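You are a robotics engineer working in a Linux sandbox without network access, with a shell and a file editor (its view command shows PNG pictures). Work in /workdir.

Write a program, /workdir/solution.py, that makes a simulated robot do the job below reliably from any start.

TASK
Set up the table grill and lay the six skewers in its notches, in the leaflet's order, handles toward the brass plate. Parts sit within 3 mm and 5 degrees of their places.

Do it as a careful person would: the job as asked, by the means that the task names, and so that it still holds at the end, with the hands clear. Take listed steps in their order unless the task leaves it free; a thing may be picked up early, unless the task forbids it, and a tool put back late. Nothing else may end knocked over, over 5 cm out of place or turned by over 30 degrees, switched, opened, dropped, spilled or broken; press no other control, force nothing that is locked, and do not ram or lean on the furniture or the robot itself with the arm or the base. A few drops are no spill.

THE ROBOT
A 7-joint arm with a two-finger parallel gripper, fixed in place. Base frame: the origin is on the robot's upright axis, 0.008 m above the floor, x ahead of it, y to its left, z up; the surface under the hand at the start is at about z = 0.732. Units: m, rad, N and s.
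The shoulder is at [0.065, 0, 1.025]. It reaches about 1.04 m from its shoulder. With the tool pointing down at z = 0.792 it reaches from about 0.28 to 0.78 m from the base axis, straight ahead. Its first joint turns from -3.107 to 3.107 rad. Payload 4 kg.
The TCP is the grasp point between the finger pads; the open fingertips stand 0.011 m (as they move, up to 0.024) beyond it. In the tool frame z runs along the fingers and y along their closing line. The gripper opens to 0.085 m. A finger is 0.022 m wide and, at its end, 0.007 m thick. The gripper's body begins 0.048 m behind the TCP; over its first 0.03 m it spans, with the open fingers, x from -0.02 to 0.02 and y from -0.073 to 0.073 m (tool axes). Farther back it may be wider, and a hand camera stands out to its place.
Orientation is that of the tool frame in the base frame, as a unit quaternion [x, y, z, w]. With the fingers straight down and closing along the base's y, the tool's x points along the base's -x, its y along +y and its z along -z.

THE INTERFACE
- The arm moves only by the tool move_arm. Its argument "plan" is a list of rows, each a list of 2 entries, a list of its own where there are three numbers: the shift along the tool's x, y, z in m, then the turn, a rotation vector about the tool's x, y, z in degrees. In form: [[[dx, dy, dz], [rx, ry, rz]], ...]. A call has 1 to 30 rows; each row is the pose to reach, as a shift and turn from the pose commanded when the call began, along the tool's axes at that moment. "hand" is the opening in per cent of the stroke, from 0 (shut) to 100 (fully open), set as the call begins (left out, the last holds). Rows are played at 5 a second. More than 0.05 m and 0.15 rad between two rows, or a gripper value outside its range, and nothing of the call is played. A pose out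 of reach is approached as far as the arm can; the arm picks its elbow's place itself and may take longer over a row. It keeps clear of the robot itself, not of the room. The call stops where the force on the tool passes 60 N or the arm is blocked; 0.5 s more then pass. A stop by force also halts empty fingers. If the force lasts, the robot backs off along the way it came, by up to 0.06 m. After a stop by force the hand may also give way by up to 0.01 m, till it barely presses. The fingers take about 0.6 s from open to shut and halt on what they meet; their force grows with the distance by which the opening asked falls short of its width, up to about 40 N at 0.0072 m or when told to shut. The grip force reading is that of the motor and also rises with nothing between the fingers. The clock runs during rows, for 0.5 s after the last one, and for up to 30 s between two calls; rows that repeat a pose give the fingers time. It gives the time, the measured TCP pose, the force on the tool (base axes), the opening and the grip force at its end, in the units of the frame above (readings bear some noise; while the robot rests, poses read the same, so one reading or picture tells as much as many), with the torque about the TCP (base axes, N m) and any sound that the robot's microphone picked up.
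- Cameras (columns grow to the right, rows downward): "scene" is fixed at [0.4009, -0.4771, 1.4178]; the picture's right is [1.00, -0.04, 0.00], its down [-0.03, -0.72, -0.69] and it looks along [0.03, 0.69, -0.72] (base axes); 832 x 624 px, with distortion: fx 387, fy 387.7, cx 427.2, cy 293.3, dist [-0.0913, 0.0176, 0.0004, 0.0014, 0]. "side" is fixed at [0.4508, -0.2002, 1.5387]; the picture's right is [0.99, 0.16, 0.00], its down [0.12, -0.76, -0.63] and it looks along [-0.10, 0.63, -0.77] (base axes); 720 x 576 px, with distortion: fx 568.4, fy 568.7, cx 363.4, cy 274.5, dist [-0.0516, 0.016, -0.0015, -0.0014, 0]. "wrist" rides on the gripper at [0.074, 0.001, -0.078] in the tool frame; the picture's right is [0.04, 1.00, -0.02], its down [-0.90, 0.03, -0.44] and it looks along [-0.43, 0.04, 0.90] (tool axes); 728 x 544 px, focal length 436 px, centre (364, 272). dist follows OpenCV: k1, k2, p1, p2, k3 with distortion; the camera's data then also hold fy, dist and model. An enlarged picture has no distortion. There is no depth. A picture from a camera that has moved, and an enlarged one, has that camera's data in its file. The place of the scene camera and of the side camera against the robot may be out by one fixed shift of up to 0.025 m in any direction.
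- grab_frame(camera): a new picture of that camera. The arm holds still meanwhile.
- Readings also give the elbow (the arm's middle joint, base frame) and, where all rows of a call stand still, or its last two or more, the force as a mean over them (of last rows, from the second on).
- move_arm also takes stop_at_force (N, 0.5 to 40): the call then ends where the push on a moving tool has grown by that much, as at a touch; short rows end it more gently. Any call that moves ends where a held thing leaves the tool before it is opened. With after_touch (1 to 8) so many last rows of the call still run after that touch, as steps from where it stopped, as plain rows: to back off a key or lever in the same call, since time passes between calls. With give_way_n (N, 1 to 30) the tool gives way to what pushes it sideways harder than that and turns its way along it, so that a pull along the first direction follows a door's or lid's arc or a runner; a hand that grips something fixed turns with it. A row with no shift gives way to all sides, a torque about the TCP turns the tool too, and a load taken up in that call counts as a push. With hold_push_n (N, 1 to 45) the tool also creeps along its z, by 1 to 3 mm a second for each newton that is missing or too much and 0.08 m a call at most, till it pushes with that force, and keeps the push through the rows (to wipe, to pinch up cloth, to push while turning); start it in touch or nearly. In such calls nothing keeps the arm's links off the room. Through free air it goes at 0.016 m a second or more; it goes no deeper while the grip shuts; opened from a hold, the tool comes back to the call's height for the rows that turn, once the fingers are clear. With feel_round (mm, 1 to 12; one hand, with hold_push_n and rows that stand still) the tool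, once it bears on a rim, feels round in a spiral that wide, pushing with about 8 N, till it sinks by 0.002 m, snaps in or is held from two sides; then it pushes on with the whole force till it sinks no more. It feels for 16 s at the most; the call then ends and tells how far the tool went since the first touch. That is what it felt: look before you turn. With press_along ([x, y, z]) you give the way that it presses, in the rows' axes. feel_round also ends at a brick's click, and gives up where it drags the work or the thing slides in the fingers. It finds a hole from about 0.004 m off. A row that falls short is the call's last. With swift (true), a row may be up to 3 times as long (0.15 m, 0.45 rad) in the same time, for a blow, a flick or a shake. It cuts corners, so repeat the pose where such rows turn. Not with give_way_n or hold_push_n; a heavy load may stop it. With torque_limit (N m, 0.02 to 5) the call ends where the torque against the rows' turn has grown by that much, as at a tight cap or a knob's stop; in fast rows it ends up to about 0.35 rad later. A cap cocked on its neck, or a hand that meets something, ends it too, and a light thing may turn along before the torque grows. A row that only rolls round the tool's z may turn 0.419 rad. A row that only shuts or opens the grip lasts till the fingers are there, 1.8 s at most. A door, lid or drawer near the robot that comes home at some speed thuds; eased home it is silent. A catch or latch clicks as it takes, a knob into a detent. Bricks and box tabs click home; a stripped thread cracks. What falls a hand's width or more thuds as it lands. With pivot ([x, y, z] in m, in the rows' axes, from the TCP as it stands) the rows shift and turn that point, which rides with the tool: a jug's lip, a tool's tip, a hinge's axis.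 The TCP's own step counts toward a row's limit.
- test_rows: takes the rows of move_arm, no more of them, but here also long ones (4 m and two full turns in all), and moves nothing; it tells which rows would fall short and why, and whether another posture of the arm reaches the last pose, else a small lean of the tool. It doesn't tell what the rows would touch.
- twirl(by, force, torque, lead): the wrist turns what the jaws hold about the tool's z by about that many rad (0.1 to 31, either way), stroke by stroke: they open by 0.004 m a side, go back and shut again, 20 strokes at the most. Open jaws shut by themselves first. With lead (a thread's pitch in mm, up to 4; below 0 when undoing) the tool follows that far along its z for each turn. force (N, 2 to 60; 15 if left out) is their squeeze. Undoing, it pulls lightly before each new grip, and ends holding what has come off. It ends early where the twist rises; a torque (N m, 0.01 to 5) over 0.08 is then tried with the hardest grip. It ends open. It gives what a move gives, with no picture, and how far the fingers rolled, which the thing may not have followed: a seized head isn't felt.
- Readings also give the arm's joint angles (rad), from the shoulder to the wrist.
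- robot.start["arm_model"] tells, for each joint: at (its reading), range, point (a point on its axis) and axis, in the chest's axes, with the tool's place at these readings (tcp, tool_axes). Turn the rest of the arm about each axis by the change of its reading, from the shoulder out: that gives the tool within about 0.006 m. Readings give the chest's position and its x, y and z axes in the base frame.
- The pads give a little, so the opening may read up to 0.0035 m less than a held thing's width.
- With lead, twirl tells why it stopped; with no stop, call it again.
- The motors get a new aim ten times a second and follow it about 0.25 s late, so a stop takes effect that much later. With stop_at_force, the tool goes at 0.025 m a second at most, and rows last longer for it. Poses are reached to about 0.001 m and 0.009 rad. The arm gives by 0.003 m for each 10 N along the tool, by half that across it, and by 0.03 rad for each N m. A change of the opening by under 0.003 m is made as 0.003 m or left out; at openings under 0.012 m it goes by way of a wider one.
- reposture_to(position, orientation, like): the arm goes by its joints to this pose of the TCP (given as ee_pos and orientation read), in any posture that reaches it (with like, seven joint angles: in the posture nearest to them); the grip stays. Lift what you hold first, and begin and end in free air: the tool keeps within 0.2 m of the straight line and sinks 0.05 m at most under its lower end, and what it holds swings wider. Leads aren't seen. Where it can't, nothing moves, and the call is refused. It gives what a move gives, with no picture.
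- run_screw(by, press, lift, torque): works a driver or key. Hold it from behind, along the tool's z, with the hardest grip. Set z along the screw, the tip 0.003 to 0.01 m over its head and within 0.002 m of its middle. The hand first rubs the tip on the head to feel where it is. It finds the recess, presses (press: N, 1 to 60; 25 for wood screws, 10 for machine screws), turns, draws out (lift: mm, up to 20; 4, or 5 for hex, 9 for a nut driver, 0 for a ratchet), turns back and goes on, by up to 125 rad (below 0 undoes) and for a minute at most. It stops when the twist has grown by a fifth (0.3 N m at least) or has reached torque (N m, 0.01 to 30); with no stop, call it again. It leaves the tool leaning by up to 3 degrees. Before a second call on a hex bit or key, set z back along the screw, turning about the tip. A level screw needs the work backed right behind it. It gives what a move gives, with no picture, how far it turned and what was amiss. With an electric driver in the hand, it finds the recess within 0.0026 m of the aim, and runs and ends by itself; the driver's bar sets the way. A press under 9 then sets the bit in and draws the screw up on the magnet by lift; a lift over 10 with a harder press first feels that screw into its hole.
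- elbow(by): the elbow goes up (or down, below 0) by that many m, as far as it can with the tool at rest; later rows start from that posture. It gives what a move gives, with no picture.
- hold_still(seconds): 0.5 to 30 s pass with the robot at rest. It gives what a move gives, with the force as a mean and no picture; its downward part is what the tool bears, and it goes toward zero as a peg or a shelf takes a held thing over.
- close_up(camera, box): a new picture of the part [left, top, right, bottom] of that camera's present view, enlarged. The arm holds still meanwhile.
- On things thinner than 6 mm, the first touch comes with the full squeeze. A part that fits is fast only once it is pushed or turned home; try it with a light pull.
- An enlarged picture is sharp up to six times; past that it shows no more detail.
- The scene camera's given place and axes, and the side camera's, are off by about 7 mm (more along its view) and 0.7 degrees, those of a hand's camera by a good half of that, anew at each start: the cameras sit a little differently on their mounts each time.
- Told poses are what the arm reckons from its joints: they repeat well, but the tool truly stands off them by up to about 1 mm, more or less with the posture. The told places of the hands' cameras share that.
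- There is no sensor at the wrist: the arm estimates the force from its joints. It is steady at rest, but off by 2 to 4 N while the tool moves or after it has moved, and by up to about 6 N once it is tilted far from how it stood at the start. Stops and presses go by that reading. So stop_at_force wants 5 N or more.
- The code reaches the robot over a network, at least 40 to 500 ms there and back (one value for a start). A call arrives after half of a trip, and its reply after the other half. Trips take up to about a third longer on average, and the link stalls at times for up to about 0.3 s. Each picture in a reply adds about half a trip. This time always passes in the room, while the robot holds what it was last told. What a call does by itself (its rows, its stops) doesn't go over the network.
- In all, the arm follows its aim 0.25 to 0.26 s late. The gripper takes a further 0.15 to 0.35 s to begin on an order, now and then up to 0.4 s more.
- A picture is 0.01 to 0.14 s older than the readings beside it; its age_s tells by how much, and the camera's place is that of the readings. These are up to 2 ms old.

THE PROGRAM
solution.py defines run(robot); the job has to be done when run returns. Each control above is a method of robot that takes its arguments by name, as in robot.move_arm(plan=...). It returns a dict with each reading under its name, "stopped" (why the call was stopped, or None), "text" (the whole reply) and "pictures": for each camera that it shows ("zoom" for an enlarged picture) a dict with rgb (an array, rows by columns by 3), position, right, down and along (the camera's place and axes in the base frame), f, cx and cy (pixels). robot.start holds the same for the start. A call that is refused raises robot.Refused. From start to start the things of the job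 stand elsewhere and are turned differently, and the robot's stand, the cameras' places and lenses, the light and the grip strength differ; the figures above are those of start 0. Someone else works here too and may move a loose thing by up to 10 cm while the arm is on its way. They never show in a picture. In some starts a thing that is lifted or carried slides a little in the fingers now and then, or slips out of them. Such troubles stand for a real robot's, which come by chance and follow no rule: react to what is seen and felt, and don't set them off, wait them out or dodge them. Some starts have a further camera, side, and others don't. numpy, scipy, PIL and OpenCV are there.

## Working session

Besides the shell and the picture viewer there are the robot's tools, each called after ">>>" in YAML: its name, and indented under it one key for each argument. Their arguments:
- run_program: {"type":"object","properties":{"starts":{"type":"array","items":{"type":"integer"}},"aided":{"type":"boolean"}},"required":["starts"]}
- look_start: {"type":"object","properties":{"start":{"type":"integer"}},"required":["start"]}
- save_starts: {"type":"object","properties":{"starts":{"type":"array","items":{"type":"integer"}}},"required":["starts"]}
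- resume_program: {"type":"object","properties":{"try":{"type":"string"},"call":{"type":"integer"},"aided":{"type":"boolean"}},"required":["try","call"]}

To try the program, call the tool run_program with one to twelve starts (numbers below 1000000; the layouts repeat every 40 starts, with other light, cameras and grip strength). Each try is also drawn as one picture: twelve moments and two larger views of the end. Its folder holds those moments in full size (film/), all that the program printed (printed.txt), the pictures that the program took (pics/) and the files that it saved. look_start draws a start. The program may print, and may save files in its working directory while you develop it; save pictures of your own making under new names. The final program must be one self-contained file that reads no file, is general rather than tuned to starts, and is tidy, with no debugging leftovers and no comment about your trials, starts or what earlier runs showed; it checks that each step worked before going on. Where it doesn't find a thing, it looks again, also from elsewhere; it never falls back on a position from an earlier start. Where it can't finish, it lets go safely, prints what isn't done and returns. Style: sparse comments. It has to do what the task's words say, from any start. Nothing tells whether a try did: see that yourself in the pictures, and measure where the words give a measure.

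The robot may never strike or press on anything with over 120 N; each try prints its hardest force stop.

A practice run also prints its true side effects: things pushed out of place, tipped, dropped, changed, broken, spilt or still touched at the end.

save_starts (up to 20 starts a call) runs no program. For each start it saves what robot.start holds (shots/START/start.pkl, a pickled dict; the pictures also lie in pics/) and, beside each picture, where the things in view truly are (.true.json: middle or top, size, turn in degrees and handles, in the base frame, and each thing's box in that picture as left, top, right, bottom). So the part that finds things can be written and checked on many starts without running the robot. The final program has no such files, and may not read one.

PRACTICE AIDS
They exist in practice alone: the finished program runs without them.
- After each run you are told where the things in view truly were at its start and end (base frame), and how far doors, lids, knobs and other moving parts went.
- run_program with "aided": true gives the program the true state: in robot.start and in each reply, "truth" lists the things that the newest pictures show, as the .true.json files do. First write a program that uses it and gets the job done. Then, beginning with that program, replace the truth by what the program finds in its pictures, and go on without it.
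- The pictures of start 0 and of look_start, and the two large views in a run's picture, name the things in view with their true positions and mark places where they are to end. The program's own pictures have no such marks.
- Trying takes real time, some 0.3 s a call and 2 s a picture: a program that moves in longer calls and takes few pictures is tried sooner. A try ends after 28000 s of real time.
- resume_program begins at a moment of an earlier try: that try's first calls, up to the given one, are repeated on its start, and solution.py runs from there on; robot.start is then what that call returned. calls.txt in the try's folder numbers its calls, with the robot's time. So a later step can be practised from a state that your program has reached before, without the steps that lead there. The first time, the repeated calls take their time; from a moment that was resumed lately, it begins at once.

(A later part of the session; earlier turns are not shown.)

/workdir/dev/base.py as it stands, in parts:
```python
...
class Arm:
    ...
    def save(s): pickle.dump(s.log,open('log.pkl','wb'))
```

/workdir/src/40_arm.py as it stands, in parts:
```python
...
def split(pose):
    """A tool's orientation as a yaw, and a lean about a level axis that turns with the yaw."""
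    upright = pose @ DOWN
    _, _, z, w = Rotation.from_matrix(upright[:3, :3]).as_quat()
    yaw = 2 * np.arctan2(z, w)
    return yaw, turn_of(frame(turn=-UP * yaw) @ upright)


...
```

>>> run_program:
  starts: [120,123,127,131,134,137,141,145,149,152,156,159]

```text
start 120: the program ran to its end; ended at 1160 s after 617 calls; force stops 0; side effects: none; picture: runs/028_start120/film.png
truly, at the start (base frame, m): table grill middle [0.366, 0.538, 0.773], turned -21.0 degrees; charcoal basket middle [-0.001, 0.569, 0.756], turned 35.0 degrees; charcoal basket middle [0.541, 0.181, 0.756], turned 139.0 degrees; notched rail middle [0.22, 0.373, 0.744], turned -34.0 degrees; notched rail middle [0.254, 0.421, 0.744], turned -45.0 degrees; mince skewer middle [0.195, 0.693, 0.746], turned -34.0 degrees; chicken skewer middle [0.561, 0.377, 0.746], turned 149.0 degrees; pepper skewer middle [0.091, 0.737, 0.746], turned 139.0 degrees; mince skewer middle [0.643, 0.338, 0.746], turned 142.0 degrees; chicken skewer middle [0.13, 0.7, 0.746], turned 144.0 degrees; pepper skewer middle [0.605, 0.383, 0.746], turned 156.0 degrees; triangle pastry middle [0.695, 0.113, 0.745], turned -8.0 degrees; round biscuit middle [0.72, 0.179, 0.746], turned -20.0 degrees; long blue dish middle [0.72, 0.179, 0.736], turned -20.0 degrees
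truly, at the end (base frame, m): table grill middle [0.366, 0.538, 0.773], turned -21.0 degrees; charcoal basket middle [0.307, 0.56, 0.781], turned -21.0 degrees; charcoal basket middle [0.424, 0.515, 0.781], turned 159.0 degrees; notched rail middle [0.347, 0.487, 0.816], turned 159.0 degrees; notched rail middle [0.385, 0.589, 0.816], turned 159.0 degrees; mince skewer middle [0.268, 0.55, 0.82], turned -20.0 degrees; chicken skewer middle [0.411, 0.495, 0.82], turned -20.0 degrees; pepper skewer middle [0.446, 0.482, 0.82], turned -21.0 degrees; mince skewer middle [0.375, 0.508, 0.82], turned -21.0 degrees; chicken skewer middle [0.304, 0.535, 0.82], turned -21.0 degrees; pepper skewer middle [0.339, 0.521, 0.82], turned -21.0 degrees; oblong plate middle [0.14, 0.712, 0.735], turned -36.0 degrees; grill leaflet middle [0.466, 0.807, 0.864], turned -33.0 degrees
skewer 1 (mince): the fingers met something.
skewer 1 (mince): the fingers met something.
skewer 2 (chicken): it slipped out of the fingers.
The grill is set up and the six skewers lie in its notches.

start 123: the program ran to its end; ended at 734 s after 447 calls; force stops 0; side effects: none; picture: runs/028_start123/film.png
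truly, at the start (base frame, m): table grill middle [0.541, 0.469, 0.774], turned -61.0 degrees; charcoal basket middle [0.187, 0.527, 0.757], turned 158.0 degrees; charcoal basket middle [0.459, 0.157, 0.757], turned -131.0 degrees; notched rail middle [0.302, 0.33, 0.746], turned -56.0 degrees; notched rail middle [0.392, 0.385, 0.746], turned -76.0 degrees; mince skewer middle [0.618, 0.255, 0.747], turned 119.0 degrees; chicken skewer middle [0.673, 0.172, 0.747], turned -62.0 degrees; pepper skewer middle [0.282, 0.69, 0.747], turned 136.0 degrees; mince skewer middle [0.388, 0.622, 0.747], turned -59.0 degrees; chicken skewer middle [0.338, 0.666, 0.747], turned 142.0 degrees; pepper skewer middle [0.646, 0.214, 0.747], turned 108.0 degrees
truly, at the end (base frame, m): table grill middle [0.541, 0.469, 0.774], turned -61.0 degrees; charcoal basket middle [0.512, 0.523, 0.781], turned 119.0 degrees; charcoal basket middle [0.57, 0.416, 0.781], turned -61.0 degrees; notched rail middle [0.495, 0.444, 0.815], turned -61.0 degrees; notched rail middle [0.588, 0.495, 0.815], turned 119.0 degrees; mince skewer middle [0.529, 0.441, 0.819], turned -61.0 degrees; chicken skewer middle [0.548, 0.409, 0.819], turned -61.0 degrees; pepper skewer middle [0.565, 0.377, 0.819], turned -61.0 degrees; mince skewer middle [0.476, 0.538, 0.819], turned -61.0 degrees; chicken skewer middle [0.494, 0.507, 0.819], turned -61.0 degrees; pepper skewer middle [0.511, 0.473, 0.819], turned -61.0 degrees; oblong plate middle [0.342, 0.655, 0.736], turned -49.0 degrees; grill leaflet middle [0.717, 0.627, 0.866], turned -55.0 degrees
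rail 1: it is no longer where it was seen.
The grill is set up and the six skewers lie in its notches.

start 127: the program ran to its end; ended at 573 s after 407 calls; force stops 0; side effects: none; picture: runs/028_start127/film.png
truly, at the start (base frame, m): table grill middle [0.505, 0.454, 0.779], turned -72.0 degrees; charcoal basket middle [0.218, 0.438, 0.762], turned 124.0 degrees; charcoal basket middle [0.518, 0.115, 0.762], turned -111.0 degrees; notched rail middle [0.348, 0.254, 0.75], turned -60.0 degrees; notched rail middle [0.377, 0.384, 0.75], turned -66.0 degrees; mince skewer middle [0.307, 0.694, 0.752], turned 131.0 degrees; chicken skewer middle [0.305, 0.633, 0.752], turned -56.0 degrees; pepper skewer middle [0.24, 0.706, 0.752], turned 137.0 degrees; mince skewer middle [0.657, 0.285, 0.752], turned -40.0 degrees; chicken skewer middle [0.692, 0.184, 0.752], turned -36.0 degrees; pepper skewer middle [0.683, 0.243, 0.752], turned 132.0 degrees; oblong plate middle [0.676, 0.242, 0.741], turned -49.0 degrees
truly, at the end (base frame, m): table grill middle [0.505, 0.454, 0.779], turned -72.0 degrees; charcoal basket middle [0.486, 0.513, 0.786], turned 108.0 degrees; charcoal basket middle [0.526, 0.395, 0.786], turned -72.0 degrees; notched rail middle [0.454, 0.437, 0.821], turned -72.0 degrees; notched rail middle [0.557, 0.47, 0.821], turned -72.0 degrees; mince skewer middle [0.453, 0.536, 0.825], turned -72.0 degrees; chicken skewer middle [0.465, 0.501, 0.825], turned -72.0 degrees; pepper skewer middle [0.511, 0.356, 0.825], turned -72.0 degrees; mince skewer middle [0.489, 0.428, 0.825], turned -72.0 degrees; chicken skewer middle [0.5, 0.392, 0.825], turned -72.0 degrees; pepper skewer middle [0.476, 0.464, 0.825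], turned -72.0 degrees; grill leaflet middle [0.667, 0.662, 0.871], turned -45.0 degrees; oblong plate middle [0.285, 0.691, 0.741], turned -48.0 degrees
The grill is set up and the six skewers lie in its notches.

start 131: the program ran to its end; ended at 726 s after 453 calls; force stops 0; side effects: none; picture: runs/028_start131/film.png
truly, at the start (base frame, m): table grill middle [0.468, 0.567, 0.78], turned -22.0 degrees; charcoal basket middle [0.108, 0.581, 0.763], turned -48.0 degrees; charcoal basket middle [0.557, 0.196, 0.763], turned 145.0 degrees; notched rail middle [0.366, 0.464, 0.752], turned -31.0 degrees; notched rail middle [0.342, 0.363, 0.752], turned 146.0 degrees; mince skewer middle [0.653, 0.347, 0.753], turned 142.0 degrees; chicken skewer middle [0.276, 0.701, 0.753], turned 141.0 degrees; pepper skewer middle [0.31, 0.66, 0.753], turned -24.0 degrees; mince skewer middle [0.618, 0.393, 0.753], turned -45.0 degrees; chicken skewer middle [0.697, 0.338, 0.753], turned -44.0 degrees; pepper skewer middle [0.245, 0.731, 0.753], turned 147.0 degrees
truly, at the end (base frame, m): table grill middle [0.468, 0.567, 0.78], turned -22.0 degrees; charcoal basket middle [0.409, 0.591, 0.788], turned -22.0 degrees; charcoal basket middle [0.525, 0.543, 0.788], turned 158.0 degrees; notched rail middle [0.488, 0.617, 0.823], turned 158.0 degrees; notched rail middle [0.447, 0.517, 0.823], turned 158.0 degrees; mince skewer middle [0.476, 0.537, 0.827], turned -22.0 degrees; chicken skewer middle [0.405, 0.565, 0.827], turned -22.0 degrees; pepper skewer middle [0.441, 0.551, 0.827], turned -23.0 degrees; mince skewer middle [0.37, 0.579, 0.827], turned -22.0 degrees; chicken skewer middle [0.511, 0.523, 0.827], turned -22.0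 degrees; pepper skewer middle [0.547, 0.508, 0.827], turned -22.0 degrees; oblong plate middle [0.278, 0.713, 0.742], turned -38.0 degrees; grill leaflet middle [0.62, 0.774, 0.872], turned -44.0 degrees
truly, parts that move: white pastry box inner wall turns from 90 (shut) to 0 (open) degrees: 0 at the start, 0 to 0 on the way, 0 at the end
basket 2: it is no longer where it was seen.
The grill is set up and the six skewers lie in its notches.

start 134: the program ran to its end; ended at 733 s after 481 calls; force stops 0; side effects: none; picture: runs/028_start134/film.png
truly, at the start (base frame, m): table grill middle [0.403, 0.607, 0.781], turned -62.0 degrees; charcoal basket middle [0.082, 0.579, 0.762], turned -44.0 degrees; charcoal basket middle [0.465, 0.264, 0.762], turned -34.0 degrees; notched rail middle [0.24, 0.425, 0.75], turned -55.0 degrees; notched rail middle [0.264, 0.498, 0.75], turned -46.0 degrees; mince skewer middle [0.615, 0.418, 0.752], turned -7.0 degrees; chicken skewer middle [0.548, 0.417, 0.752], turned -6.0 degrees; pepper skewer middle [0.104, 0.771, 0.752], turned 146.0 degrees; mince skewer middle [0.156, 0.752, 0.752], turned 134.0 degrees; chicken skewer middle [0.659, 0.433, 0.752], turned 179.0 degrees; pepper skewer middle [0.172, 0.71, 0.752], turned 131.0 degrees; oblong plate middle [0.148, 0.759, 0.74], turned -36.0 degrees
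truly, at the end (base frame, m): table grill middle [0.403, 0.607, 0.781], turned -62.0 degrees; charcoal basket middle [0.373, 0.665, 0.789], turned -62.0 degrees; charcoal basket middle [0.434, 0.548, 0.789], turned -62.0 degrees; notched rail middle [0.352, 0.58, 0.826], turned -62.0 degrees; notched rail middle [0.453, 0.634, 0.826], turned -62.0 degrees; mince skewer middle [0.389, 0.577, 0.83], turned -62.0 degrees; chicken skewer middle [0.352, 0.649, 0.83], turned -62.0 degrees; pepper skewer middle [0.426, 0.505, 0.83], turned -62.0 degrees; mince skewer middle [0.332, 0.684, 0.83], turned -62.0 degrees; chicken skewer middle [0.409, 0.542, 0.83], turned -62.0 degrees; pepper skewer middle [0.37, 0.613, 0.83], turned -62.0 degrees; grill leaflet middle [0.605, 0.753, 0.87], turned -36.0 degrees; oblong plate middle [0.148, 0.759, 0.74], turned -36.0 degrees
rail 2: it is no longer where it was seen.
skewer 1 (mince): it slipped out of the fingers.
The grill is set up and the six skewers lie in its notches.

start 137: the program ran to its end; ended at 717 s after 408 calls; force stops 0; side effects: none; picture: runs/028_start137/film.png
truly, at the start (base frame, m): table grill middle [0.625, 0.379, 0.784], turned -56.0 degrees; charcoal basket middle [0.316, 0.437, 0.766], turned 132.0 degrees; charcoal basket middle [0.608, 0.008, 0.766], turned -57.0 degrees; notched rail middle [0.445, 0.186, 0.755], turned 123.0 degrees; notched rail middle [0.519, 0.298, 0.755], turned 140.0 degrees; mince skewer middle [0.51, 0.542, 0.757], turned -31.0 degrees; chicken skewer middle [0.441, 0.612, 0.757], turned -32.0 degrees; pepper skewer middle [0.496, 0.596, 0.757], turned 141.0 degrees; mince skewer middle [0.81, 0.075, 0.757], turned 129.0 degrees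; chicken skewer middle [0.765, 0.09, 0.757], turned -47.0 degrees; pepper skewer middle [0.743, 0.125, 0.757], turned -49.0 degrees; oblong plate middle [0.488, 0.587, 0.746], turned -46.0 degrees
truly, at the end (base frame, m): table grill middle [0.625, 0.379, 0.784], turned -56.0 degrees; charcoal basket middle [0.591, 0.43, 0.791], turned 124.0 degrees; charcoal basket middle [0.661, 0.327, 0.791], turned -56.0 degrees; notched rail middle [0.58, 0.349, 0.826], turned 124.0 degrees; notched rail middle [0.669, 0.409, 0.826], turned -56.0 degrees; mince skewer middle [0.551, 0.444, 0.83], turned -56.0 degrees; chicken skewer middle [0.573, 0.413, 0.83], turned -56.0 degrees; pepper skewer middle [0.594, 0.381, 0.83], turned -56.0 degrees; mince skewer middle [0.615, 0.35, 0.83], turned -56.0 degrees; chicken skewer middle [0.637, 0.319, 0.83], turned -56.0 degrees; pepper skewer middle [0.657, 0.288, 0.83], turned -56.0 degrees; grill leaflet middle [0.86, 0.464, 0.875], turned -55.0 degrees; oblong plate middle [0.488, 0.587, 0.746], turned -46.0 degrees
The grill is set up and the six skewers lie in its notches.

start 141: the program ran to its end; ended at 666 s after 411 calls; force stops 0; side effects: none; picture: runs/028_start141/film.png
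truly, at the start (base frame, m): table grill middle [0.519, 0.311, 0.785], turned -74.0 degrees; charcoal basket middle [0.19, 0.349, 0.767], turned -66.0 degrees; charcoal basket middle [0.458, -0.011, 0.767], turned 36.0 degrees; notched rail middle [0.303, 0.165, 0.756], turned -58.0 degrees; notched rail middle [0.398, 0.236, 0.756], turned -61.0 degrees; mince skewer middle [0.674, 0.045, 0.757], turned -61.0 degrees; chicken skewer middle [0.655, 0.076, 0.757], turned 119.0 degrees; pepper skewer middle [0.27, 0.539, 0.757], turned 128.0 degrees; mince skewer middle [0.32, 0.455, 0.757], turned -52.0 degrees; chicken skewer middle [0.316, 0.512, 0.757], turned -47.0 degrees; pepper skewer middle [0.632, 0.143, 0.757], turned -72.0 degrees; oblong plate middle [0.646, 0.079, 0.746], turned -63.0 degrees
truly, at the end (base frame, m): table grill middle [0.519, 0.311, 0.785], turned -74.0 degrees; charcoal basket middle [0.501, 0.371, 0.792], turned -74.0 degrees; charcoal basket middle [0.536, 0.25, 0.792], turned 106.0 degrees; notched rail middle [0.466, 0.296, 0.828], turned -74.0 degrees; notched rail middle [0.572, 0.325, 0.828], turned -74.0 degrees; mince skewer middle [0.5, 0.285, 0.832], turned -74.0 degrees; chicken skewer middle [0.51, 0.248, 0.832], turned -74.0 degrees; pepper skewer middle [0.521, 0.211, 0.832], turned -74.0 degrees; mince skewer middle [0.469, 0.396, 0.832], turned -74.0 degrees; chicken skewer middle [0.48, 0.359, 0.832], turned -74.0 degrees; pepper skewer middle [0.49, 0.323, 0.832], turned -74.0 degrees; grill leaflet middle [0.643, 0.515, 0.876], turned -52.0 degrees; oblong plate middle [0.306, 0.502, 0.746], turned -54.0 degrees
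The grill is set up and the six skewers lie in its notches.

start 145: the program ran to its end; ended at 633 s after 420 calls; force stops 0; side effects: none; picture: runs/028_start145/film.png
truly, at the start (base frame, m): table grill middle [0.397, 0.486, 0.789], turned -37.0 degrees; charcoal basket middle [0.006, 0.508, 0.771], turned -42.0 degrees; charcoal basket middle [0.49, 0.105, 0.771], turned 131.0 degrees; notched rail middle [0.292, 0.231, 0.76], turned -52.0 degrees; notched rail middle [0.266, 0.401, 0.76], turned 166.0 degrees; mince skewer middle [0.518, 0.316, 0.762], turned -45.0 degrees; chicken skewer middle [0.565, 0.275, 0.762], turned 130.0 degrees; pepper skewer middle [0.187, 0.617, 0.762], turned 148.0 degrees; mince skewer middle [0.122, 0.624, 0.762], turned 148.0 degrees; chicken skewer middle [0.212, 0.575, 0.762], turned 146.0 degrees; pepper skewer middle [0.614, 0.268, 0.762], turned 129.0 degrees; oblong plate middle [0.174, 0.609, 0.751], turned -34.0 degrees
truly, at the end (base frame, m): table grill middle [0.397, 0.486, 0.789], turned -37.0 degrees; charcoal basket middle [0.348, 0.523, 0.796], turned -37.0 degrees; charcoal basket middle [0.446, 0.449, 0.796], turned 143.0 degrees; notched rail middle [0.364, 0.442, 0.831], turned -37.0 degrees; notched rail middle [0.43, 0.529, 0.831], turned -37.0 degrees; mince skewer middle [0.398, 0.454, 0.836], turned -37.0 degrees; chicken skewer middle [0.428, 0.432, 0.836], turned -37.0 degrees; pepper skewer middle [0.367, 0.478, 0.836], turned -37.0 degrees; mince skewer middle [0.306, 0.523, 0.836], turned -37.0 degrees; chicken skewer middle [0.337, 0.501, 0.836], turned -37.0 degrees; pepper skewer middle [0.458, 0.408, 0.836], turned -37.0 degrees; grill leaflet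 middle [0.592, 0.623, 0.88], turned -39.0 degrees; oblong plate middle [0.174, 0.609, 0.751], turned -34.0 degrees; oblong plate middle [0.575, 0.287, 0.751], turned -45.0 degrees
The grill is set up and the six skewers lie in its notches.

start 149: the program ran to its end; ended at 658 s after 407 calls; force stops 0; side effects: none; picture: runs/028_start149/film.png
truly, at the start (base frame, m): table grill middle [0.565, 0.45, 0.788], turned -44.0 degrees; charcoal basket middle [0.207, 0.517, 0.77], turned -79.0 degrees; charcoal basket middle [0.482, 0.136, 0.77], turned 118.0 degrees; notched rail middle [0.347, 0.298, 0.758], turned -49.0 degrees; notched rail middle [0.445, 0.332, 0.758], turned -29.0 degrees; mince skewer middle [0.374, 0.588, 0.76], turned -80.0 degrees; chicken skewer middle [0.672, 0.186, 0.76], turned 153.0 degrees; pepper skewer middle [0.336, 0.661, 0.76], turned 116.0 degrees; mince skewer middle [0.713, 0.166, 0.76], turned -38.0 degrees; chicken skewer middle [0.355, 0.624, 0.76], turned -74.0 degrees; pepper skewer middle [0.766, 0.152, 0.76], turned -43.0 degrees
truly, at the end (base frame, m): table grill middle [0.565, 0.45, 0.788], turned -44.0 degrees; charcoal basket middle [0.52, 0.495, 0.795], turned -44.0 degrees; charcoal basket middle [0.611, 0.406, 0.795], turned 136.0 degrees; notched rail middle [0.528, 0.411, 0.83], turned 136.0 degrees; notched rail middle [0.604, 0.49, 0.83], turned 136.0 degrees; mince skewer middle [0.479, 0.5, 0.835], turned -44.0 degrees; chicken skewer middle [0.59, 0.392, 0.835], turned -44.0 degrees; pepper skewer middle [0.534, 0.445, 0.835], turned -44.0 degrees; mince skewer middle [0.562, 0.42, 0.835], turned -44.0 degrees; chicken skewer middle [0.507, 0.473, 0.835],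 turned -44.0 degrees; pepper skewer middle [0.617, 0.366, 0.835], turned -44.0 degrees; grill leaflet middle [0.72, 0.593, 0.879], turned -54.0 degrees; oblong plate middle [0.36, 0.631, 0.749], turned -65.0 degrees
The grill is set up and the six skewers lie in its notches.

start 152: the program ran to its end; ended at 737 s after 436 calls; force stops 0; side effects: none; picture: runs/028_start152/film.png
truly, at the start (base frame, m): table grill middle [0.553, 0.437, 0.789], turned -66.0 degrees; charcoal basket middle [0.238, 0.554, 0.77], turned -58.0 degrees; charcoal basket middle [0.548, 0.089, 0.77], turned -156.0 degrees; notched rail middle [0.473, 0.358, 0.758], turned -65.0 degrees; notched rail middle [0.418, 0.292, 0.758], turned -76.0 degrees; mince skewer middle [0.442, 0.678, 0.76], turned 108.0 degrees; chicken skewer middle [0.411, 0.711, 0.76], turned 109.0 degrees; pepper skewer middle [0.446, 0.636, 0.76], turned 110.0 degrees; mince skewer middle [0.768, 0.153, 0.76], turned 114.0 degrees; chicken skewer middle [0.751, 0.195, 0.76], turned 121.0 degrees; pepper skewer middle [0.701, 0.246, 0.76], turned -61.0 degrees; triangle pastry middle [0.692, -0.009, 0.758], turned -94.0 degrees; oblong plate middle [0.737, 0.199, 0.748], turned -57.0 degrees; round biscuit middle [0.763, -0.031, 0.759], turned -106.0 degrees; long blue dish middle [0.763, -0.031, 0.749], turned -106.0 degrees
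truly, at the end (base frame, m): table grill middle [0.553, 0.437, 0.789], turned -66.0 degrees; charcoal basket middle [0.526, 0.498, 0.796], turned -66.0 degrees; charcoal basket middle [0.58, 0.377, 0.796], turned -66.0 degrees; notched rail middle [0.605, 0.461, 0.833], turned -65.0 degrees; notched rail middle [0.501, 0.414, 0.833], turned -66.0 degrees; mince skewer middle [0.487, 0.518, 0.838], turned -65.0 degrees; chicken skewer middle [0.504, 0.481, 0.838], turned -65.0 degrees; pepper skewer middle [0.52, 0.445, 0.838], turned -65.0 degrees; mince skewer middle [0.537, 0.408, 0.838], turned -66.0 degrees; chicken skewer middle [0.555, 0.372, 0.838], turned -65.0 degrees; pepper skewer middle [0.571, 0.335, 0.838], turned -65.0 degrees; oblong plate middle [0.442, 0.677, 0.748], turned -59.0 degrees; grill leaflet middle [0.84, 0.523, 0.877], turned -60.0 degrees
The grill is set up and the six skewers lie in its notches.

start 156: the program ran to its end; ended at 644 s after 420 calls; force stops 0; side effects: none; picture: runs/028_start156/film.png
truly, at the start (base frame, m): table grill middle [0.553, 0.336, 0.791], turned -57.0 degrees; charcoal basket middle [0.422, 0.178, 0.773], turned -62.0 degrees; charcoal basket middle [0.523, -0.095, 0.773], turned -54.0 degrees; notched rail middle [0.241, 0.319, 0.762], turned 122.0 degrees; notched rail middle [0.324, 0.127, 0.762], turned 125.0 degrees; mince skewer middle [0.626, 0.087, 0.763], turned -67.0 degrees; chicken skewer middle [0.366, 0.475, 0.763], turned 123.0 degrees; pepper skewer middle [0.691, 0.036, 0.763], turned -56.0 degrees; mince skewer middle [0.327, 0.551, 0.763], turned -49.0 degrees; chicken skewer middle [0.654, 0.057, 0.763], turned 122.0 degrees; pepper skewer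 middle [0.336, 0.516, 0.763], turned -56.0 degrees; oblong plate middle [0.662, 0.06, 0.752], turned -59.0 degrees; grill leaflet middle [0.731, 0.413, 0.882], turned -54.0 degrees
truly, at the end (base frame, m): table grill middle [0.553, 0.336, 0.791], turned -57.0 degrees; charcoal basket middle [0.519, 0.39, 0.798], turned -57.0 degrees; charcoal basket middle [0.588, 0.284, 0.798], turned -57.0 degrees; notched rail middle [0.598, 0.366, 0.833], turned 123.0 degrees; notched rail middle [0.508, 0.307, 0.833], turned -57.0 degrees; mince skewer middle [0.544, 0.309, 0.837], turned -57.0 degrees; chicken skewer middle [0.501, 0.371, 0.837], turned -57.0 degrees; pepper skewer middle [0.584, 0.244, 0.837], turned -57.0 degrees; mince skewer middle [0.48, 0.403, 0.837], turned -57.0 degrees; chicken skewer middle [0.564, 0.276, 0.837], turned -57.0 degrees; pepper skewer middle [0.523, 0.34, 0.837], turned -57.0 degrees; grill leaflet middle [0.731, 0.413, 0.882], turned -54.0 degrees; oblong plate middle [0.35, 0.512, 0.752], turned -52.0 degrees
truly, parts that move: white pastry box inner wall turns from 90 (shut) to 0 (open) degrees: 0 at the start, 0 to 0 on the way, 0 at the end
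The grill is set up and the six skewers lie in its notches.

start 159: the program ran to its end; ended at 605 s after 417 calls; force stops 0; side effects: none; picture: runs/028_start159/film.png
truly, at the start (base frame, m): table grill middle [0.426, 0.485, 0.789], turned -22.0 degrees; charcoal basket middle [0.095, 0.474, 0.771], turned -137.0 degrees; charcoal basket middle [0.479, 0.233, 0.771], turned -36.0 degrees; notched rail middle [0.254, 0.354, 0.76], turned -23.0 degrees; notched rail middle [0.385, 0.372, 0.76], turned -16.0 degrees; mince skewer middle [0.202, 0.617, 0.762], turned -29.0 degrees; chicken skewer middle [0.751, 0.358, 0.762], turned 164.0 degrees; pepper skewer middle [0.161, 0.65, 0.762], turned 151.0 degrees; mince skewer middle [0.7, 0.361, 0.762], turned 156.0 degrees; chicken skewer middle [0.645, 0.357, 0.762], turned 174.0 degrees; pepper skewer middle [0.26, 0.588, 0.762], turned 151.0 degrees; triangle pastry middle [0.713, 0.132, 0.761], turned -55.0 degrees
truly, at the end (base frame, m): table grill middle [0.426, 0.485, 0.789], turned -22.0 degrees; charcoal basket middle [0.369, 0.508, 0.796], turned 158.0 degrees; charcoal basket middle [0.482, 0.461, 0.796], turned -22.0 degrees; notched rail middle [0.406, 0.436, 0.83], turned -22.0 degrees; notched rail middle [0.447, 0.534, 0.83], turned -22.0 degrees; mince skewer middle [0.331, 0.498, 0.834], turned -22.0 degrees; chicken skewer middle [0.469, 0.441, 0.834], turned -23.0 degrees; pepper skewer middle [0.503, 0.427, 0.834], turned -23.0 degrees; mince skewer middle [0.434, 0.456, 0.834], turned -23.0 degrees; chicken skewer middle [0.365, 0.484, 0.834], turned -22.0 degrees; pepper skewer middle [0.399, 0.47, 0.834], turned -23.0 degrees; oblong plate middle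 [0.209, 0.631, 0.751], turned -32.0 degrees; grill leaflet middle [0.548, 0.738, 0.881], turned -29.0 degrees
The grill is set up and the six skewers lie in its notches.
```

```bash
cd /workdir && ls runs/028_start120 && cat runs/028_start120/printed.txt && cat dev/sum.py
```

```text
calls.txt
film
film.png
pics
printed.txt
solution.py
skewer 1 (mince): the fingers met something.
skewer 1 (mince): the fingers met something.
skewer 2 (chicken): it slipped out of the fingers.
The grill is set up and the six skewers lie in its notches.
exec(open('dev/lib.py').read())
import re
def score(T,k):
    g=[t for t in T if t['name']=='table grill']
    if not g: return 'no grill'
    g=g[0];G=inverse(frame([*g['centre'][:2],g['centre'][2]-0.0431*k],UP*g['yaw']*DEG))
    P=[(t['name'],apply(G,t['centre'])*1e3,t['yaw']-g['yaw']+180*(t.get('tilt',0)>90 and 'skewer' in t['name'])) for t in T if 'centre' in t and 'yaw' in t]
    b=sorted([p[1] for p in P if 'basket' in p[0] and abs(p[1][1])<10 and abs(p[1][0])<80],key=lambda p:p[0])
    want=[('basket',(-BAY_X,0,51),180),('basket',(BAY_X,0,51),180),('rail',(0,PIN_Y,87.7),180),('rail',(0,-PIN_Y,87.7),180)]+[(n,(x,-25.5,92.3),360) for n,x in zip(['mince','chicken','pepper']*2,NOTCHES)]
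    m=[]
    for n,w,turn in want:
        w=np.array(w)*k;c=[p for p in P if n in p[0]]
        if not c: m.append(None);continue
        p=min(c,key=lambda p:np.linalg.norm(p[1]-w));m.append((n,w,p[1],(p[2]+turn/2)%turn-turn/2))
    good=[x for x in m if x and np.linalg.norm(x[2]-x[1])<6]
    rigid=[x for x in good if x[0] in('basket','rail')]
    a=np.clip(sum(x[1][0]*x[2][1]-x[1][1]*x[2][0] for x in rigid)/max(1,sum(x[1][:2]@x[1][:2] for x in rigid)),-.5*DEG,.5*DEG)
    out=[];ok=True
    for x in m:
        if not x: out.append('unseen');ok=False;continue
        e=apply(frame(turn=-UP*a),x[2])-x[1];bad=np.linalg.norm(e)>3 or abs(x[3])>5;ok&=not bad
        out.append(('%.1f'%np.linalg.norm(e) if x[0] in('basket','rail') or abs(e[0])>1.5 or abs(e[2])>1.5 else '%+.1f'%e[1])+'!'*int(bad))
    return ('OK  ' if ok else 'FAIL')+' '+' '.join(out)
if __name__=='__main__':
  for d in sorted(sum([glob.glob('runs/%s*'%a) for a in sys.argv[1:]],[])):
    r=Run(d);T=[e['reply']['truth'] for e in r.log if e['reply'].get('truth')];D=open(d+'/dbg.txt').read()
    S=[]
    for T1 in T[::-1][:12]: S+=[t for t in T1 if 'centre' in t and not any(u['name']==t['name'] and np.linalg.norm(np.subtract(u['centre'],t['centre']))<0.02 for u in S)]
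    for T1 in T[::-1]:
        if sum('basket' in u['name'] for u in S)<2: S+=[t for t in T1 if 'basket' in t['name'] and not any(np.linalg.norm(np.subtract(u['centre'],t['centre']))<0.02 for u in S)]
    print(d[5:],score(S,r.k) if T else '','| %d calls %.0fs'%(r.log[-1]['n'],[e['reply']['clock'] for e in r.log if 'clock' in e['reply']][-1]))
    def low(p): v=[float(x) for x in re.findall(p+r'.*? s(\d\.\d\d)',D)];return '%.2f'%min(v) if v else '-'
    if os.environ.get('LOW'): print('   low: still',low('still there'),'hand',low('in hand'),'chk',low('check grill'),'grill',low(r'\] grill grill'),'| grip',' '.join('%s%.0f'%(a[0],float(b)) for a,b in re.findall(r'== skewer . \((\w+)\)(?:(?!==).)*?width \S+ (\S+)',D,re.S)))
    ev=[]
    for l in D.split('\n'):
        if re.search('TROUBLE|SLID|NOT IN|REFUSED|SOUND|FALLEN|STOP(?!.*left the tool)',l): ev.append(re.sub(r"stopped in row (\d+): the force.*(approach|lower|put_back|slide).*",r'\2',' '.join(l.split())).replace('TROUBLE ','').replace(' out of the fingers','')[:48])
    if ev: print('    ',' '.join(ev[:24]))
```

View /workdir/runs/028_start120/film.png

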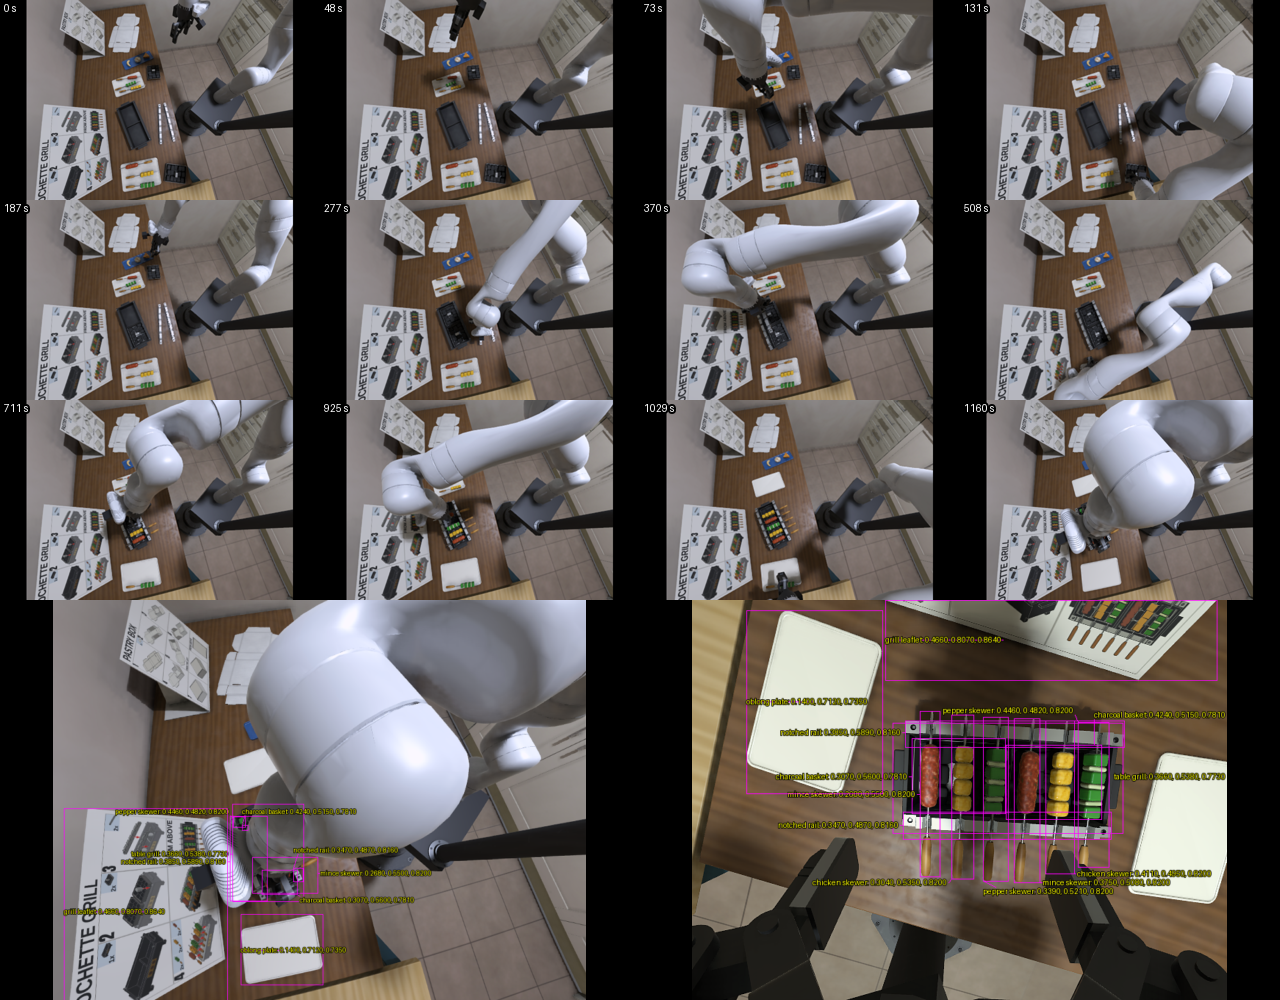

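>>> save_starts:
  starts: [120,123,127,131,134,137,141,145,149,152,156,159]

```text
shots/120: start.pkl, pics/000_scene.true.json, pics/000_wrist.true.json, pics/000_side.true.json
shots/123: start.pkl, pics/000_scene.true.json, pics/000_wrist.true.json, pics/000_side.true.json
shots/127: start.pkl, pics/000_scene.true.json, pics/000_wrist.true.json, pics/000_side.true.json
shots/131: start.pkl, pics/000_scene.true.json, pics/000_wrist.true.json, pics/000_side.true.json
shots/134: start.pkl, pics/000_scene.true.json, pics/000_wrist.true.json, pics/000_side.true.json
shots/137: start.pkl, pics/000_scene.true.json, pics/000_wrist.true.json, pics/000_side.true.json
shots/141: start.pkl, pics/000_scene.true.json, pics/000_wrist.true.json, pics/000_side.true.json
shots/145: start.pkl, pics/000_scene.true.json, pics/000_wrist.true.json, pics/000_side.true.json
shots/149: start.pkl, pics/000_scene.true.json, pics/000_wrist.true.json, pics/000_side.true.json
shots/152: start.pkl, pics/000_scene.true.json, pics/000_wrist.true.json, pics/000_side.true.json
shots/156: start.pkl, pics/000_scene.true.json, pics/000_wrist.true.json, pics/000_side.true.json
shots/159: start.pkl, pics/000_scene.true.json, pics/000_wrist.true.json, pics/000_side.true.json
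```

```bash
cd /workdir && mkdir -p dev/ends && cat > dev/ends/028.txt <<'E'
120 g .366 .538 .773 -21; b .307 .56 .781 -21; b .424 .515 .781 159; r .347 .487 .816 159; r .385 .589 .816 159; m .268 .55 .82 -20; c .411 .495 .82 -20; p .446 .482 .82 -21; m .375 .508 .82 -21; c .304 .535 .82 -21; p .339 .521 .82 -21
123 g .541 .469 .774 -61; b .512 .523 .781 119; b .57 .416 .781 -61; r .495 .444 .815 -61; r .588 .495 .815 119; m .529 .441 .819 -61; c .548 .409 .819 -61; p .565 .377 .819 -61; m .476 .538 .819 -61; c .494 .507 .819 -61; p .511 .473 .819 -61
127 g .505 .454 .779 -72; b .486 .513 .786 108; b .526 .395 .786 -72; r .454 .437 .821 -72; r .557 .47 .821 -72; m .453 .536 .825 -72; c .465 .501 .825 -72; p .511 .356 .825 -72; m .489 .428 .825 -72; c .5 .392 .825 -72; p .476 .464 .825 -72
131 g .468 .567 .78 -22; b .409 .591 .788 -22; b .525 .543 .788 158; r .488 .617 .823 158; r .447 .517 .823 158; m .476 .537 .827 -22; c .405 .565 .827 -22; p .441 .551 .827 -23; m .37 .579 .827 -22; c .511 .523 .827 -22; p .547 .508 .827 -22
134 g .403 .607 .781 -62; b .373 .665 .789 -62; b .434 .548 .789 -62; r .352 .58 .826 -62; r .453 .634 .826 -62; m .389 .577 .83 -62; c .352 .649 .83 -62; p .426 .505 .83 -62; m .332 .684 .83 -62; c .409 .542 .83 -62; p .37 .613 .83 -62
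137 g .625 .379 .784 -56; b .591 .43 .791 124; b .661 .327 .791 -56; r .58 .349 .826 124; r .669 .409 .826 -56; m .551 .444 .83 -56; c .573 .413 .83 -56; p .594 .381 .83 -56; m .615 .35 .83 -56; c .637 .319 .83 -56; p .657 .288 .83 -56
141 g .519 .311 .785 -74; b .501 .371 .792 -74; b .536 .25 .792 106; r .466 .296 .828 -74; r .572 .325 .828 -74; m .5 .285 .832 -74; c .51 .248 .832 -74; p .521 .211 .832 -74; m .469 .396 .832 -74; c .48 .359 .832 -74; p .49 .323 .832 -74
145 g .397 .486 .789 -37; b .348 .523 .796 -37; b .446 .449 .796 143; r .364 .442 .831 -37; r .43 .529 .831 -37; m .398 .454 .836 -37; c .428 .432 .836 -37; p .367 .478 .836 -37; m .306 .523 .836 -37; c .337 .501 .836 -37; p .458 .408 .836 -37
149 g .565 .45 .788 -44; b .52 .495 .795 -44; b .611 .406 .795 136; r .528 .411 .83 136; r .604 .49 .83 136; m .479 .5 .835 -44; c .59 .392 .835 -44; p .534 .445 .835 -44; m .562 .42 .835 -44; c .507 .473 .835 -44; p .617 .366 .835 -44
152 g .553 .437 .789 -66; b .526 .498 .796 -66; b .58 .377 .796 -66; r .605 .461 .833 -65; r .501 .414 .833 -66; m .487 .518 .838 -65; c .504 .481 .838 -65; p .52 .445 .838 -65; m .537 .408 .838 -66; c .555 .372 .838 -65; p .571 .335 .838 -65
156 g .553 .336 .791 -57; b .519 .39 .798 -57; b .588 .284 .798 -57; r .598 .366 .833 123; r .508 .307 .833 -57; m .544 .309 .837 -57; c .501 .371 .837 -57; p .584 .244 .837 -57; m .48 .403 .837 -57; c .564 .276 .837 -57; p .523 .34 .837 -57
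159 g .426 .485 .789 -22; b .369 .508 .796 158; b .482 .461 .796 -22; r .406 .436 .83 -22; r .447 .534 .83 -22; m .331 .498 .834 -22; c .469 .441 .834 -23; p .503 .427 .834 -23; m .434 .456 .834 -23; c .365 .484 .834 -22; p .399 .47 .834 -23
E
head -c 600 shots/0/pics/*scene*.true.json 2>/dev/null || ls shots/0 shots/0/*
```

```text
{"time_s": 0.0, "things": [{"name": "table grill", "centre": [0.366, 0.538, 0.773], "size": [0.287, 0.122, 0.083], "yaw": -21.0, "tilt": 0, "foot_top_z": [0.732, 0.815], "box": [355, 166, 453, 222]}, {"name": "charcoal basket", "centre": [-0.001, 0.569, 0.756], "size": [0.117, 0.092, 0.048], "yaw": 35.0, "tilt": 0, "foot_top_z": [0.732, 0.78], "box": [263, 185, 310, 216]}, {"name": "charcoal basket", "centre": [0.541, 0.181, 0.756], "size": [0.117, 0.092, 0.048], "yaw": 139.0, "tilt": 0, "foot_top_z": [0.732, 0.78], "box": [447, 260, 508, 307]}, {"name": "notched rail", "centre": [0.22, 0.373,
```

```bash
cd /workdir && cat > dev/ends.py <<'E'
import sys,json,glob,numpy as np
D=np.pi/180
def rot(a): return np.array([[np.cos(a),-np.sin(a),0],[np.sin(a),np.cos(a),0],[0,0,1]])
for f in sys.argv[1:]:
  for line in open('dev/ends/%s.txt'%f):
    s,rest=line.split(' ',1);T=[(p.split()[0],np.array(p.split()[1:],float)) for p in rest.split(';')]
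    k=[t['size'][0]/.3 for j in glob.glob('shots/%s/pics/*.true.json'%s)+glob.glob('shots/%d/pics/*.true.json'%(int(s)%40)) for t in json.load(open(j))['things'] if t['name']=='table grill'][0]
    g=T[0][1];P=[(n,rot(-g[3]*D)@(v[:3]-g[:3]+[0,0,.0431*k])*1e3,v[3]-g[3]) for n,v in T[1:]]
    want=[('b',(-65.7,0,51),180),('b',(65.7,0,51),180),('r',(0,56.9,87.7),180),('r',(0,-56.9,87.7),180)]+[(n,(x,-25.5,92.3),360) for n,x in zip('mcpmcp',range(-100,101,40))]
    m=[]
    for n,w,turn in want:
        w=np.array(w)*k;p=min((p for p in P if p[0]==n),key=lambda p:np.linalg.norm(p[1]-w));m.append((w,p[1],(p[2]+turn/2)%turn-turn/2))
    a=np.clip(sum(w[0]*p[1]-w[1]*p[0] for w,p,_ in m[:4])/sum(w[:2]@w[:2] for w,_,_ in m[:4]),-.5*D,.5*D)
    e=[np.linalg.norm(rot(-a)@p-w) for w,p,_ in m];raw=max(np.linalg.norm(p-w) for w,p,_ in m);y=max(abs(x[2]) for x in m)
    print(s,'k%.3f'%k,'OK  ' if max(e)<3 and y<5 else 'FAIL',' '.join('%.1f'%x for x in e),'| raw max %.1f mm, yaw %.0f'%(raw,y))
E
python dev/ends.py 028
python - <<'E'
from PIL import Image
import glob
ds=sorted(glob.glob('/workdir/runs/028_*'))
W=Image.new('RGB',(4*480,3*359))
for i,d in enumerate(ds):
    f=sorted(glob.glob(d+'/pics/*wrist*.png')+glob.glob(d+'/pics/*wrist*.jpg'))[-1]
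    W.paste(Image.open(f).resize((480,359)),((i%4)*480,(i//4)*359))
W.save('/workdir/view/a.jpg',quality=88)
E
```

```text
120 k0.957 OK   0.6 1.1 0.5 0.5 0.9 0.6 1.1 0.5 0.2 1.1 | raw max 1.2 mm, yaw 1
123 k0.923 OK   0.8 0.4 1.2 0.3 0.9 0.8 1.2 0.7 1.3 0.7 | raw max 1.2 mm, yaw 0
127 k0.947 OK   0.7 1.5 1.3 0.3 0.9 1.2 0.7 1.2 0.8 1.1 | raw max 1.8 mm, yaw 0
131 k0.950 OK   1.4 0.9 0.9 0.7 2.1 1.7 0.9 0.6 0.5 0.6 | raw max 1.4 mm, yaw 1
134 k1.007 OK   1.0 0.5 0.7 0.5 1.5 0.8 1.1 0.9 0.9 1.7 | raw max 2.0 mm, yaw 0
137 k0.947 OK   1.1 1.3 0.7 0.5 1.1 0.8 0.7 0.9 0.8 1.5 | raw max 1.5 mm, yaw 0
141 k0.960 OK   1.2 0.7 1.0 0.5 0.8 0.8 0.4 1.1 1.4 1.1 | raw max 1.6 mm, yaw 0
145 k0.950 OK   1.1 1.1 0.5 1.0 1.2 0.3 0.4 1.3 0.4 1.4 | raw max 1.5 mm, yaw 0
149 k0.960 OK   1.2 1.0 1.5 1.3 0.7 0.6 0.9 1.0 0.8 0.5 | raw max 1.5 mm, yaw 0
152 k1.003 OK   1.3 0.9 1.0 0.8 1.6 1.2 1.5 1.0 0.9 0.5 | raw max 1.9 mm, yaw 1
156 k0.953 OK   1.7 1.0 0.8 0.9 1.1 1.1 1.8 2.6 1.5 1.6 | raw max 2.6 mm, yaw 0
159 k0.933 OK   0.7 0.9 0.9 0.7 1.2 1.0 1.1 0.9 1.1 1.0 | raw max 1.5 mm, yaw 1
```

View /workdir/view/a.jpg

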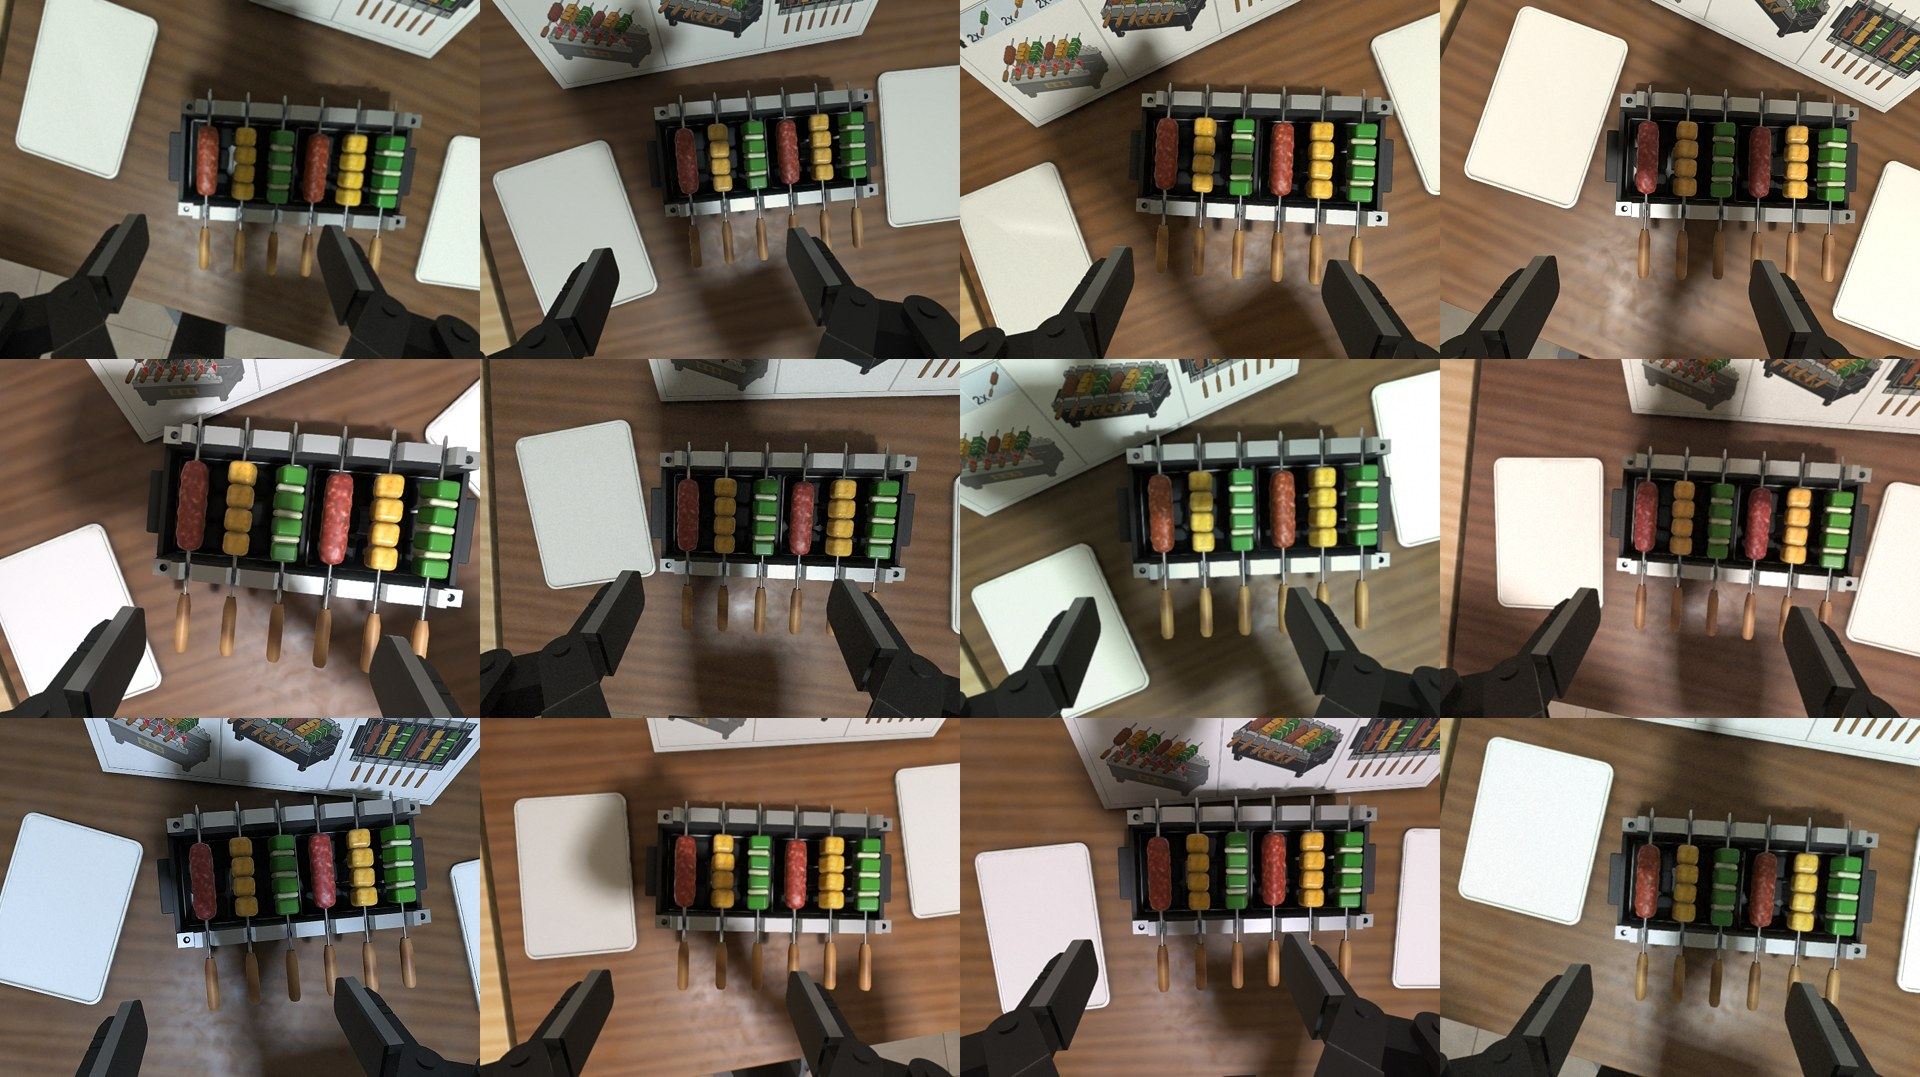

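```bash
cd /workdir; head -3 runs/028_start120/calls.txt | cut -c1-260; for d in runs/028_*; do echo $d; grep -i -n "stop[p]\|thud\|sound\|left the" $d/calls.txt | cut -c1-240 | head -8; done; ls runs/028_start120/pics | sed -n '1,6p'; ls runs/028_start120/pics | wc -l
```

```text
1 8.3 s reposture_to
2 10.2 s move_arm
3 11.7 s hold_still
runs/028_start120
runs/028_start123
runs/028_start127
runs/028_start131
runs/028_start134
runs/028_start137
runs/028_start141
runs/028_start145
runs/028_start149
runs/028_start152
runs/028_start156
runs/028_start159
000_scene.json
000_scene.png
000_side.json
000_side.png
000_wrist.json
000_wrist.png
280
```

```bash
cd /workdir && cat runs/028_start120/pics/050_wrist.json | head -c 600; echo; python - <<'E'
from PIL import Image, ImageDraw
import glob
d='/workdir/runs/028_start120'
fs=sorted(glob.glob(d+'/pics/*wrist*.png'))
print(len(fs))
sel=fs[48:96]
W=Image.new('RGB',(8*250,6*187))
for i,f in enumerate(sel):
    im=Image.open(f).resize((250,187));ImageDraw.Draw(im).text((3,3),f.split('/')[-1][:3],fill=(255,255,0))
    W.paste(im,((i%8)*250,(i//8)*187))
W.save('/workdir/view/a.jpg',quality=88)
E
```

```text
138cat: runs/028_start120/pics/050_wrist.json: No such file or directory
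```

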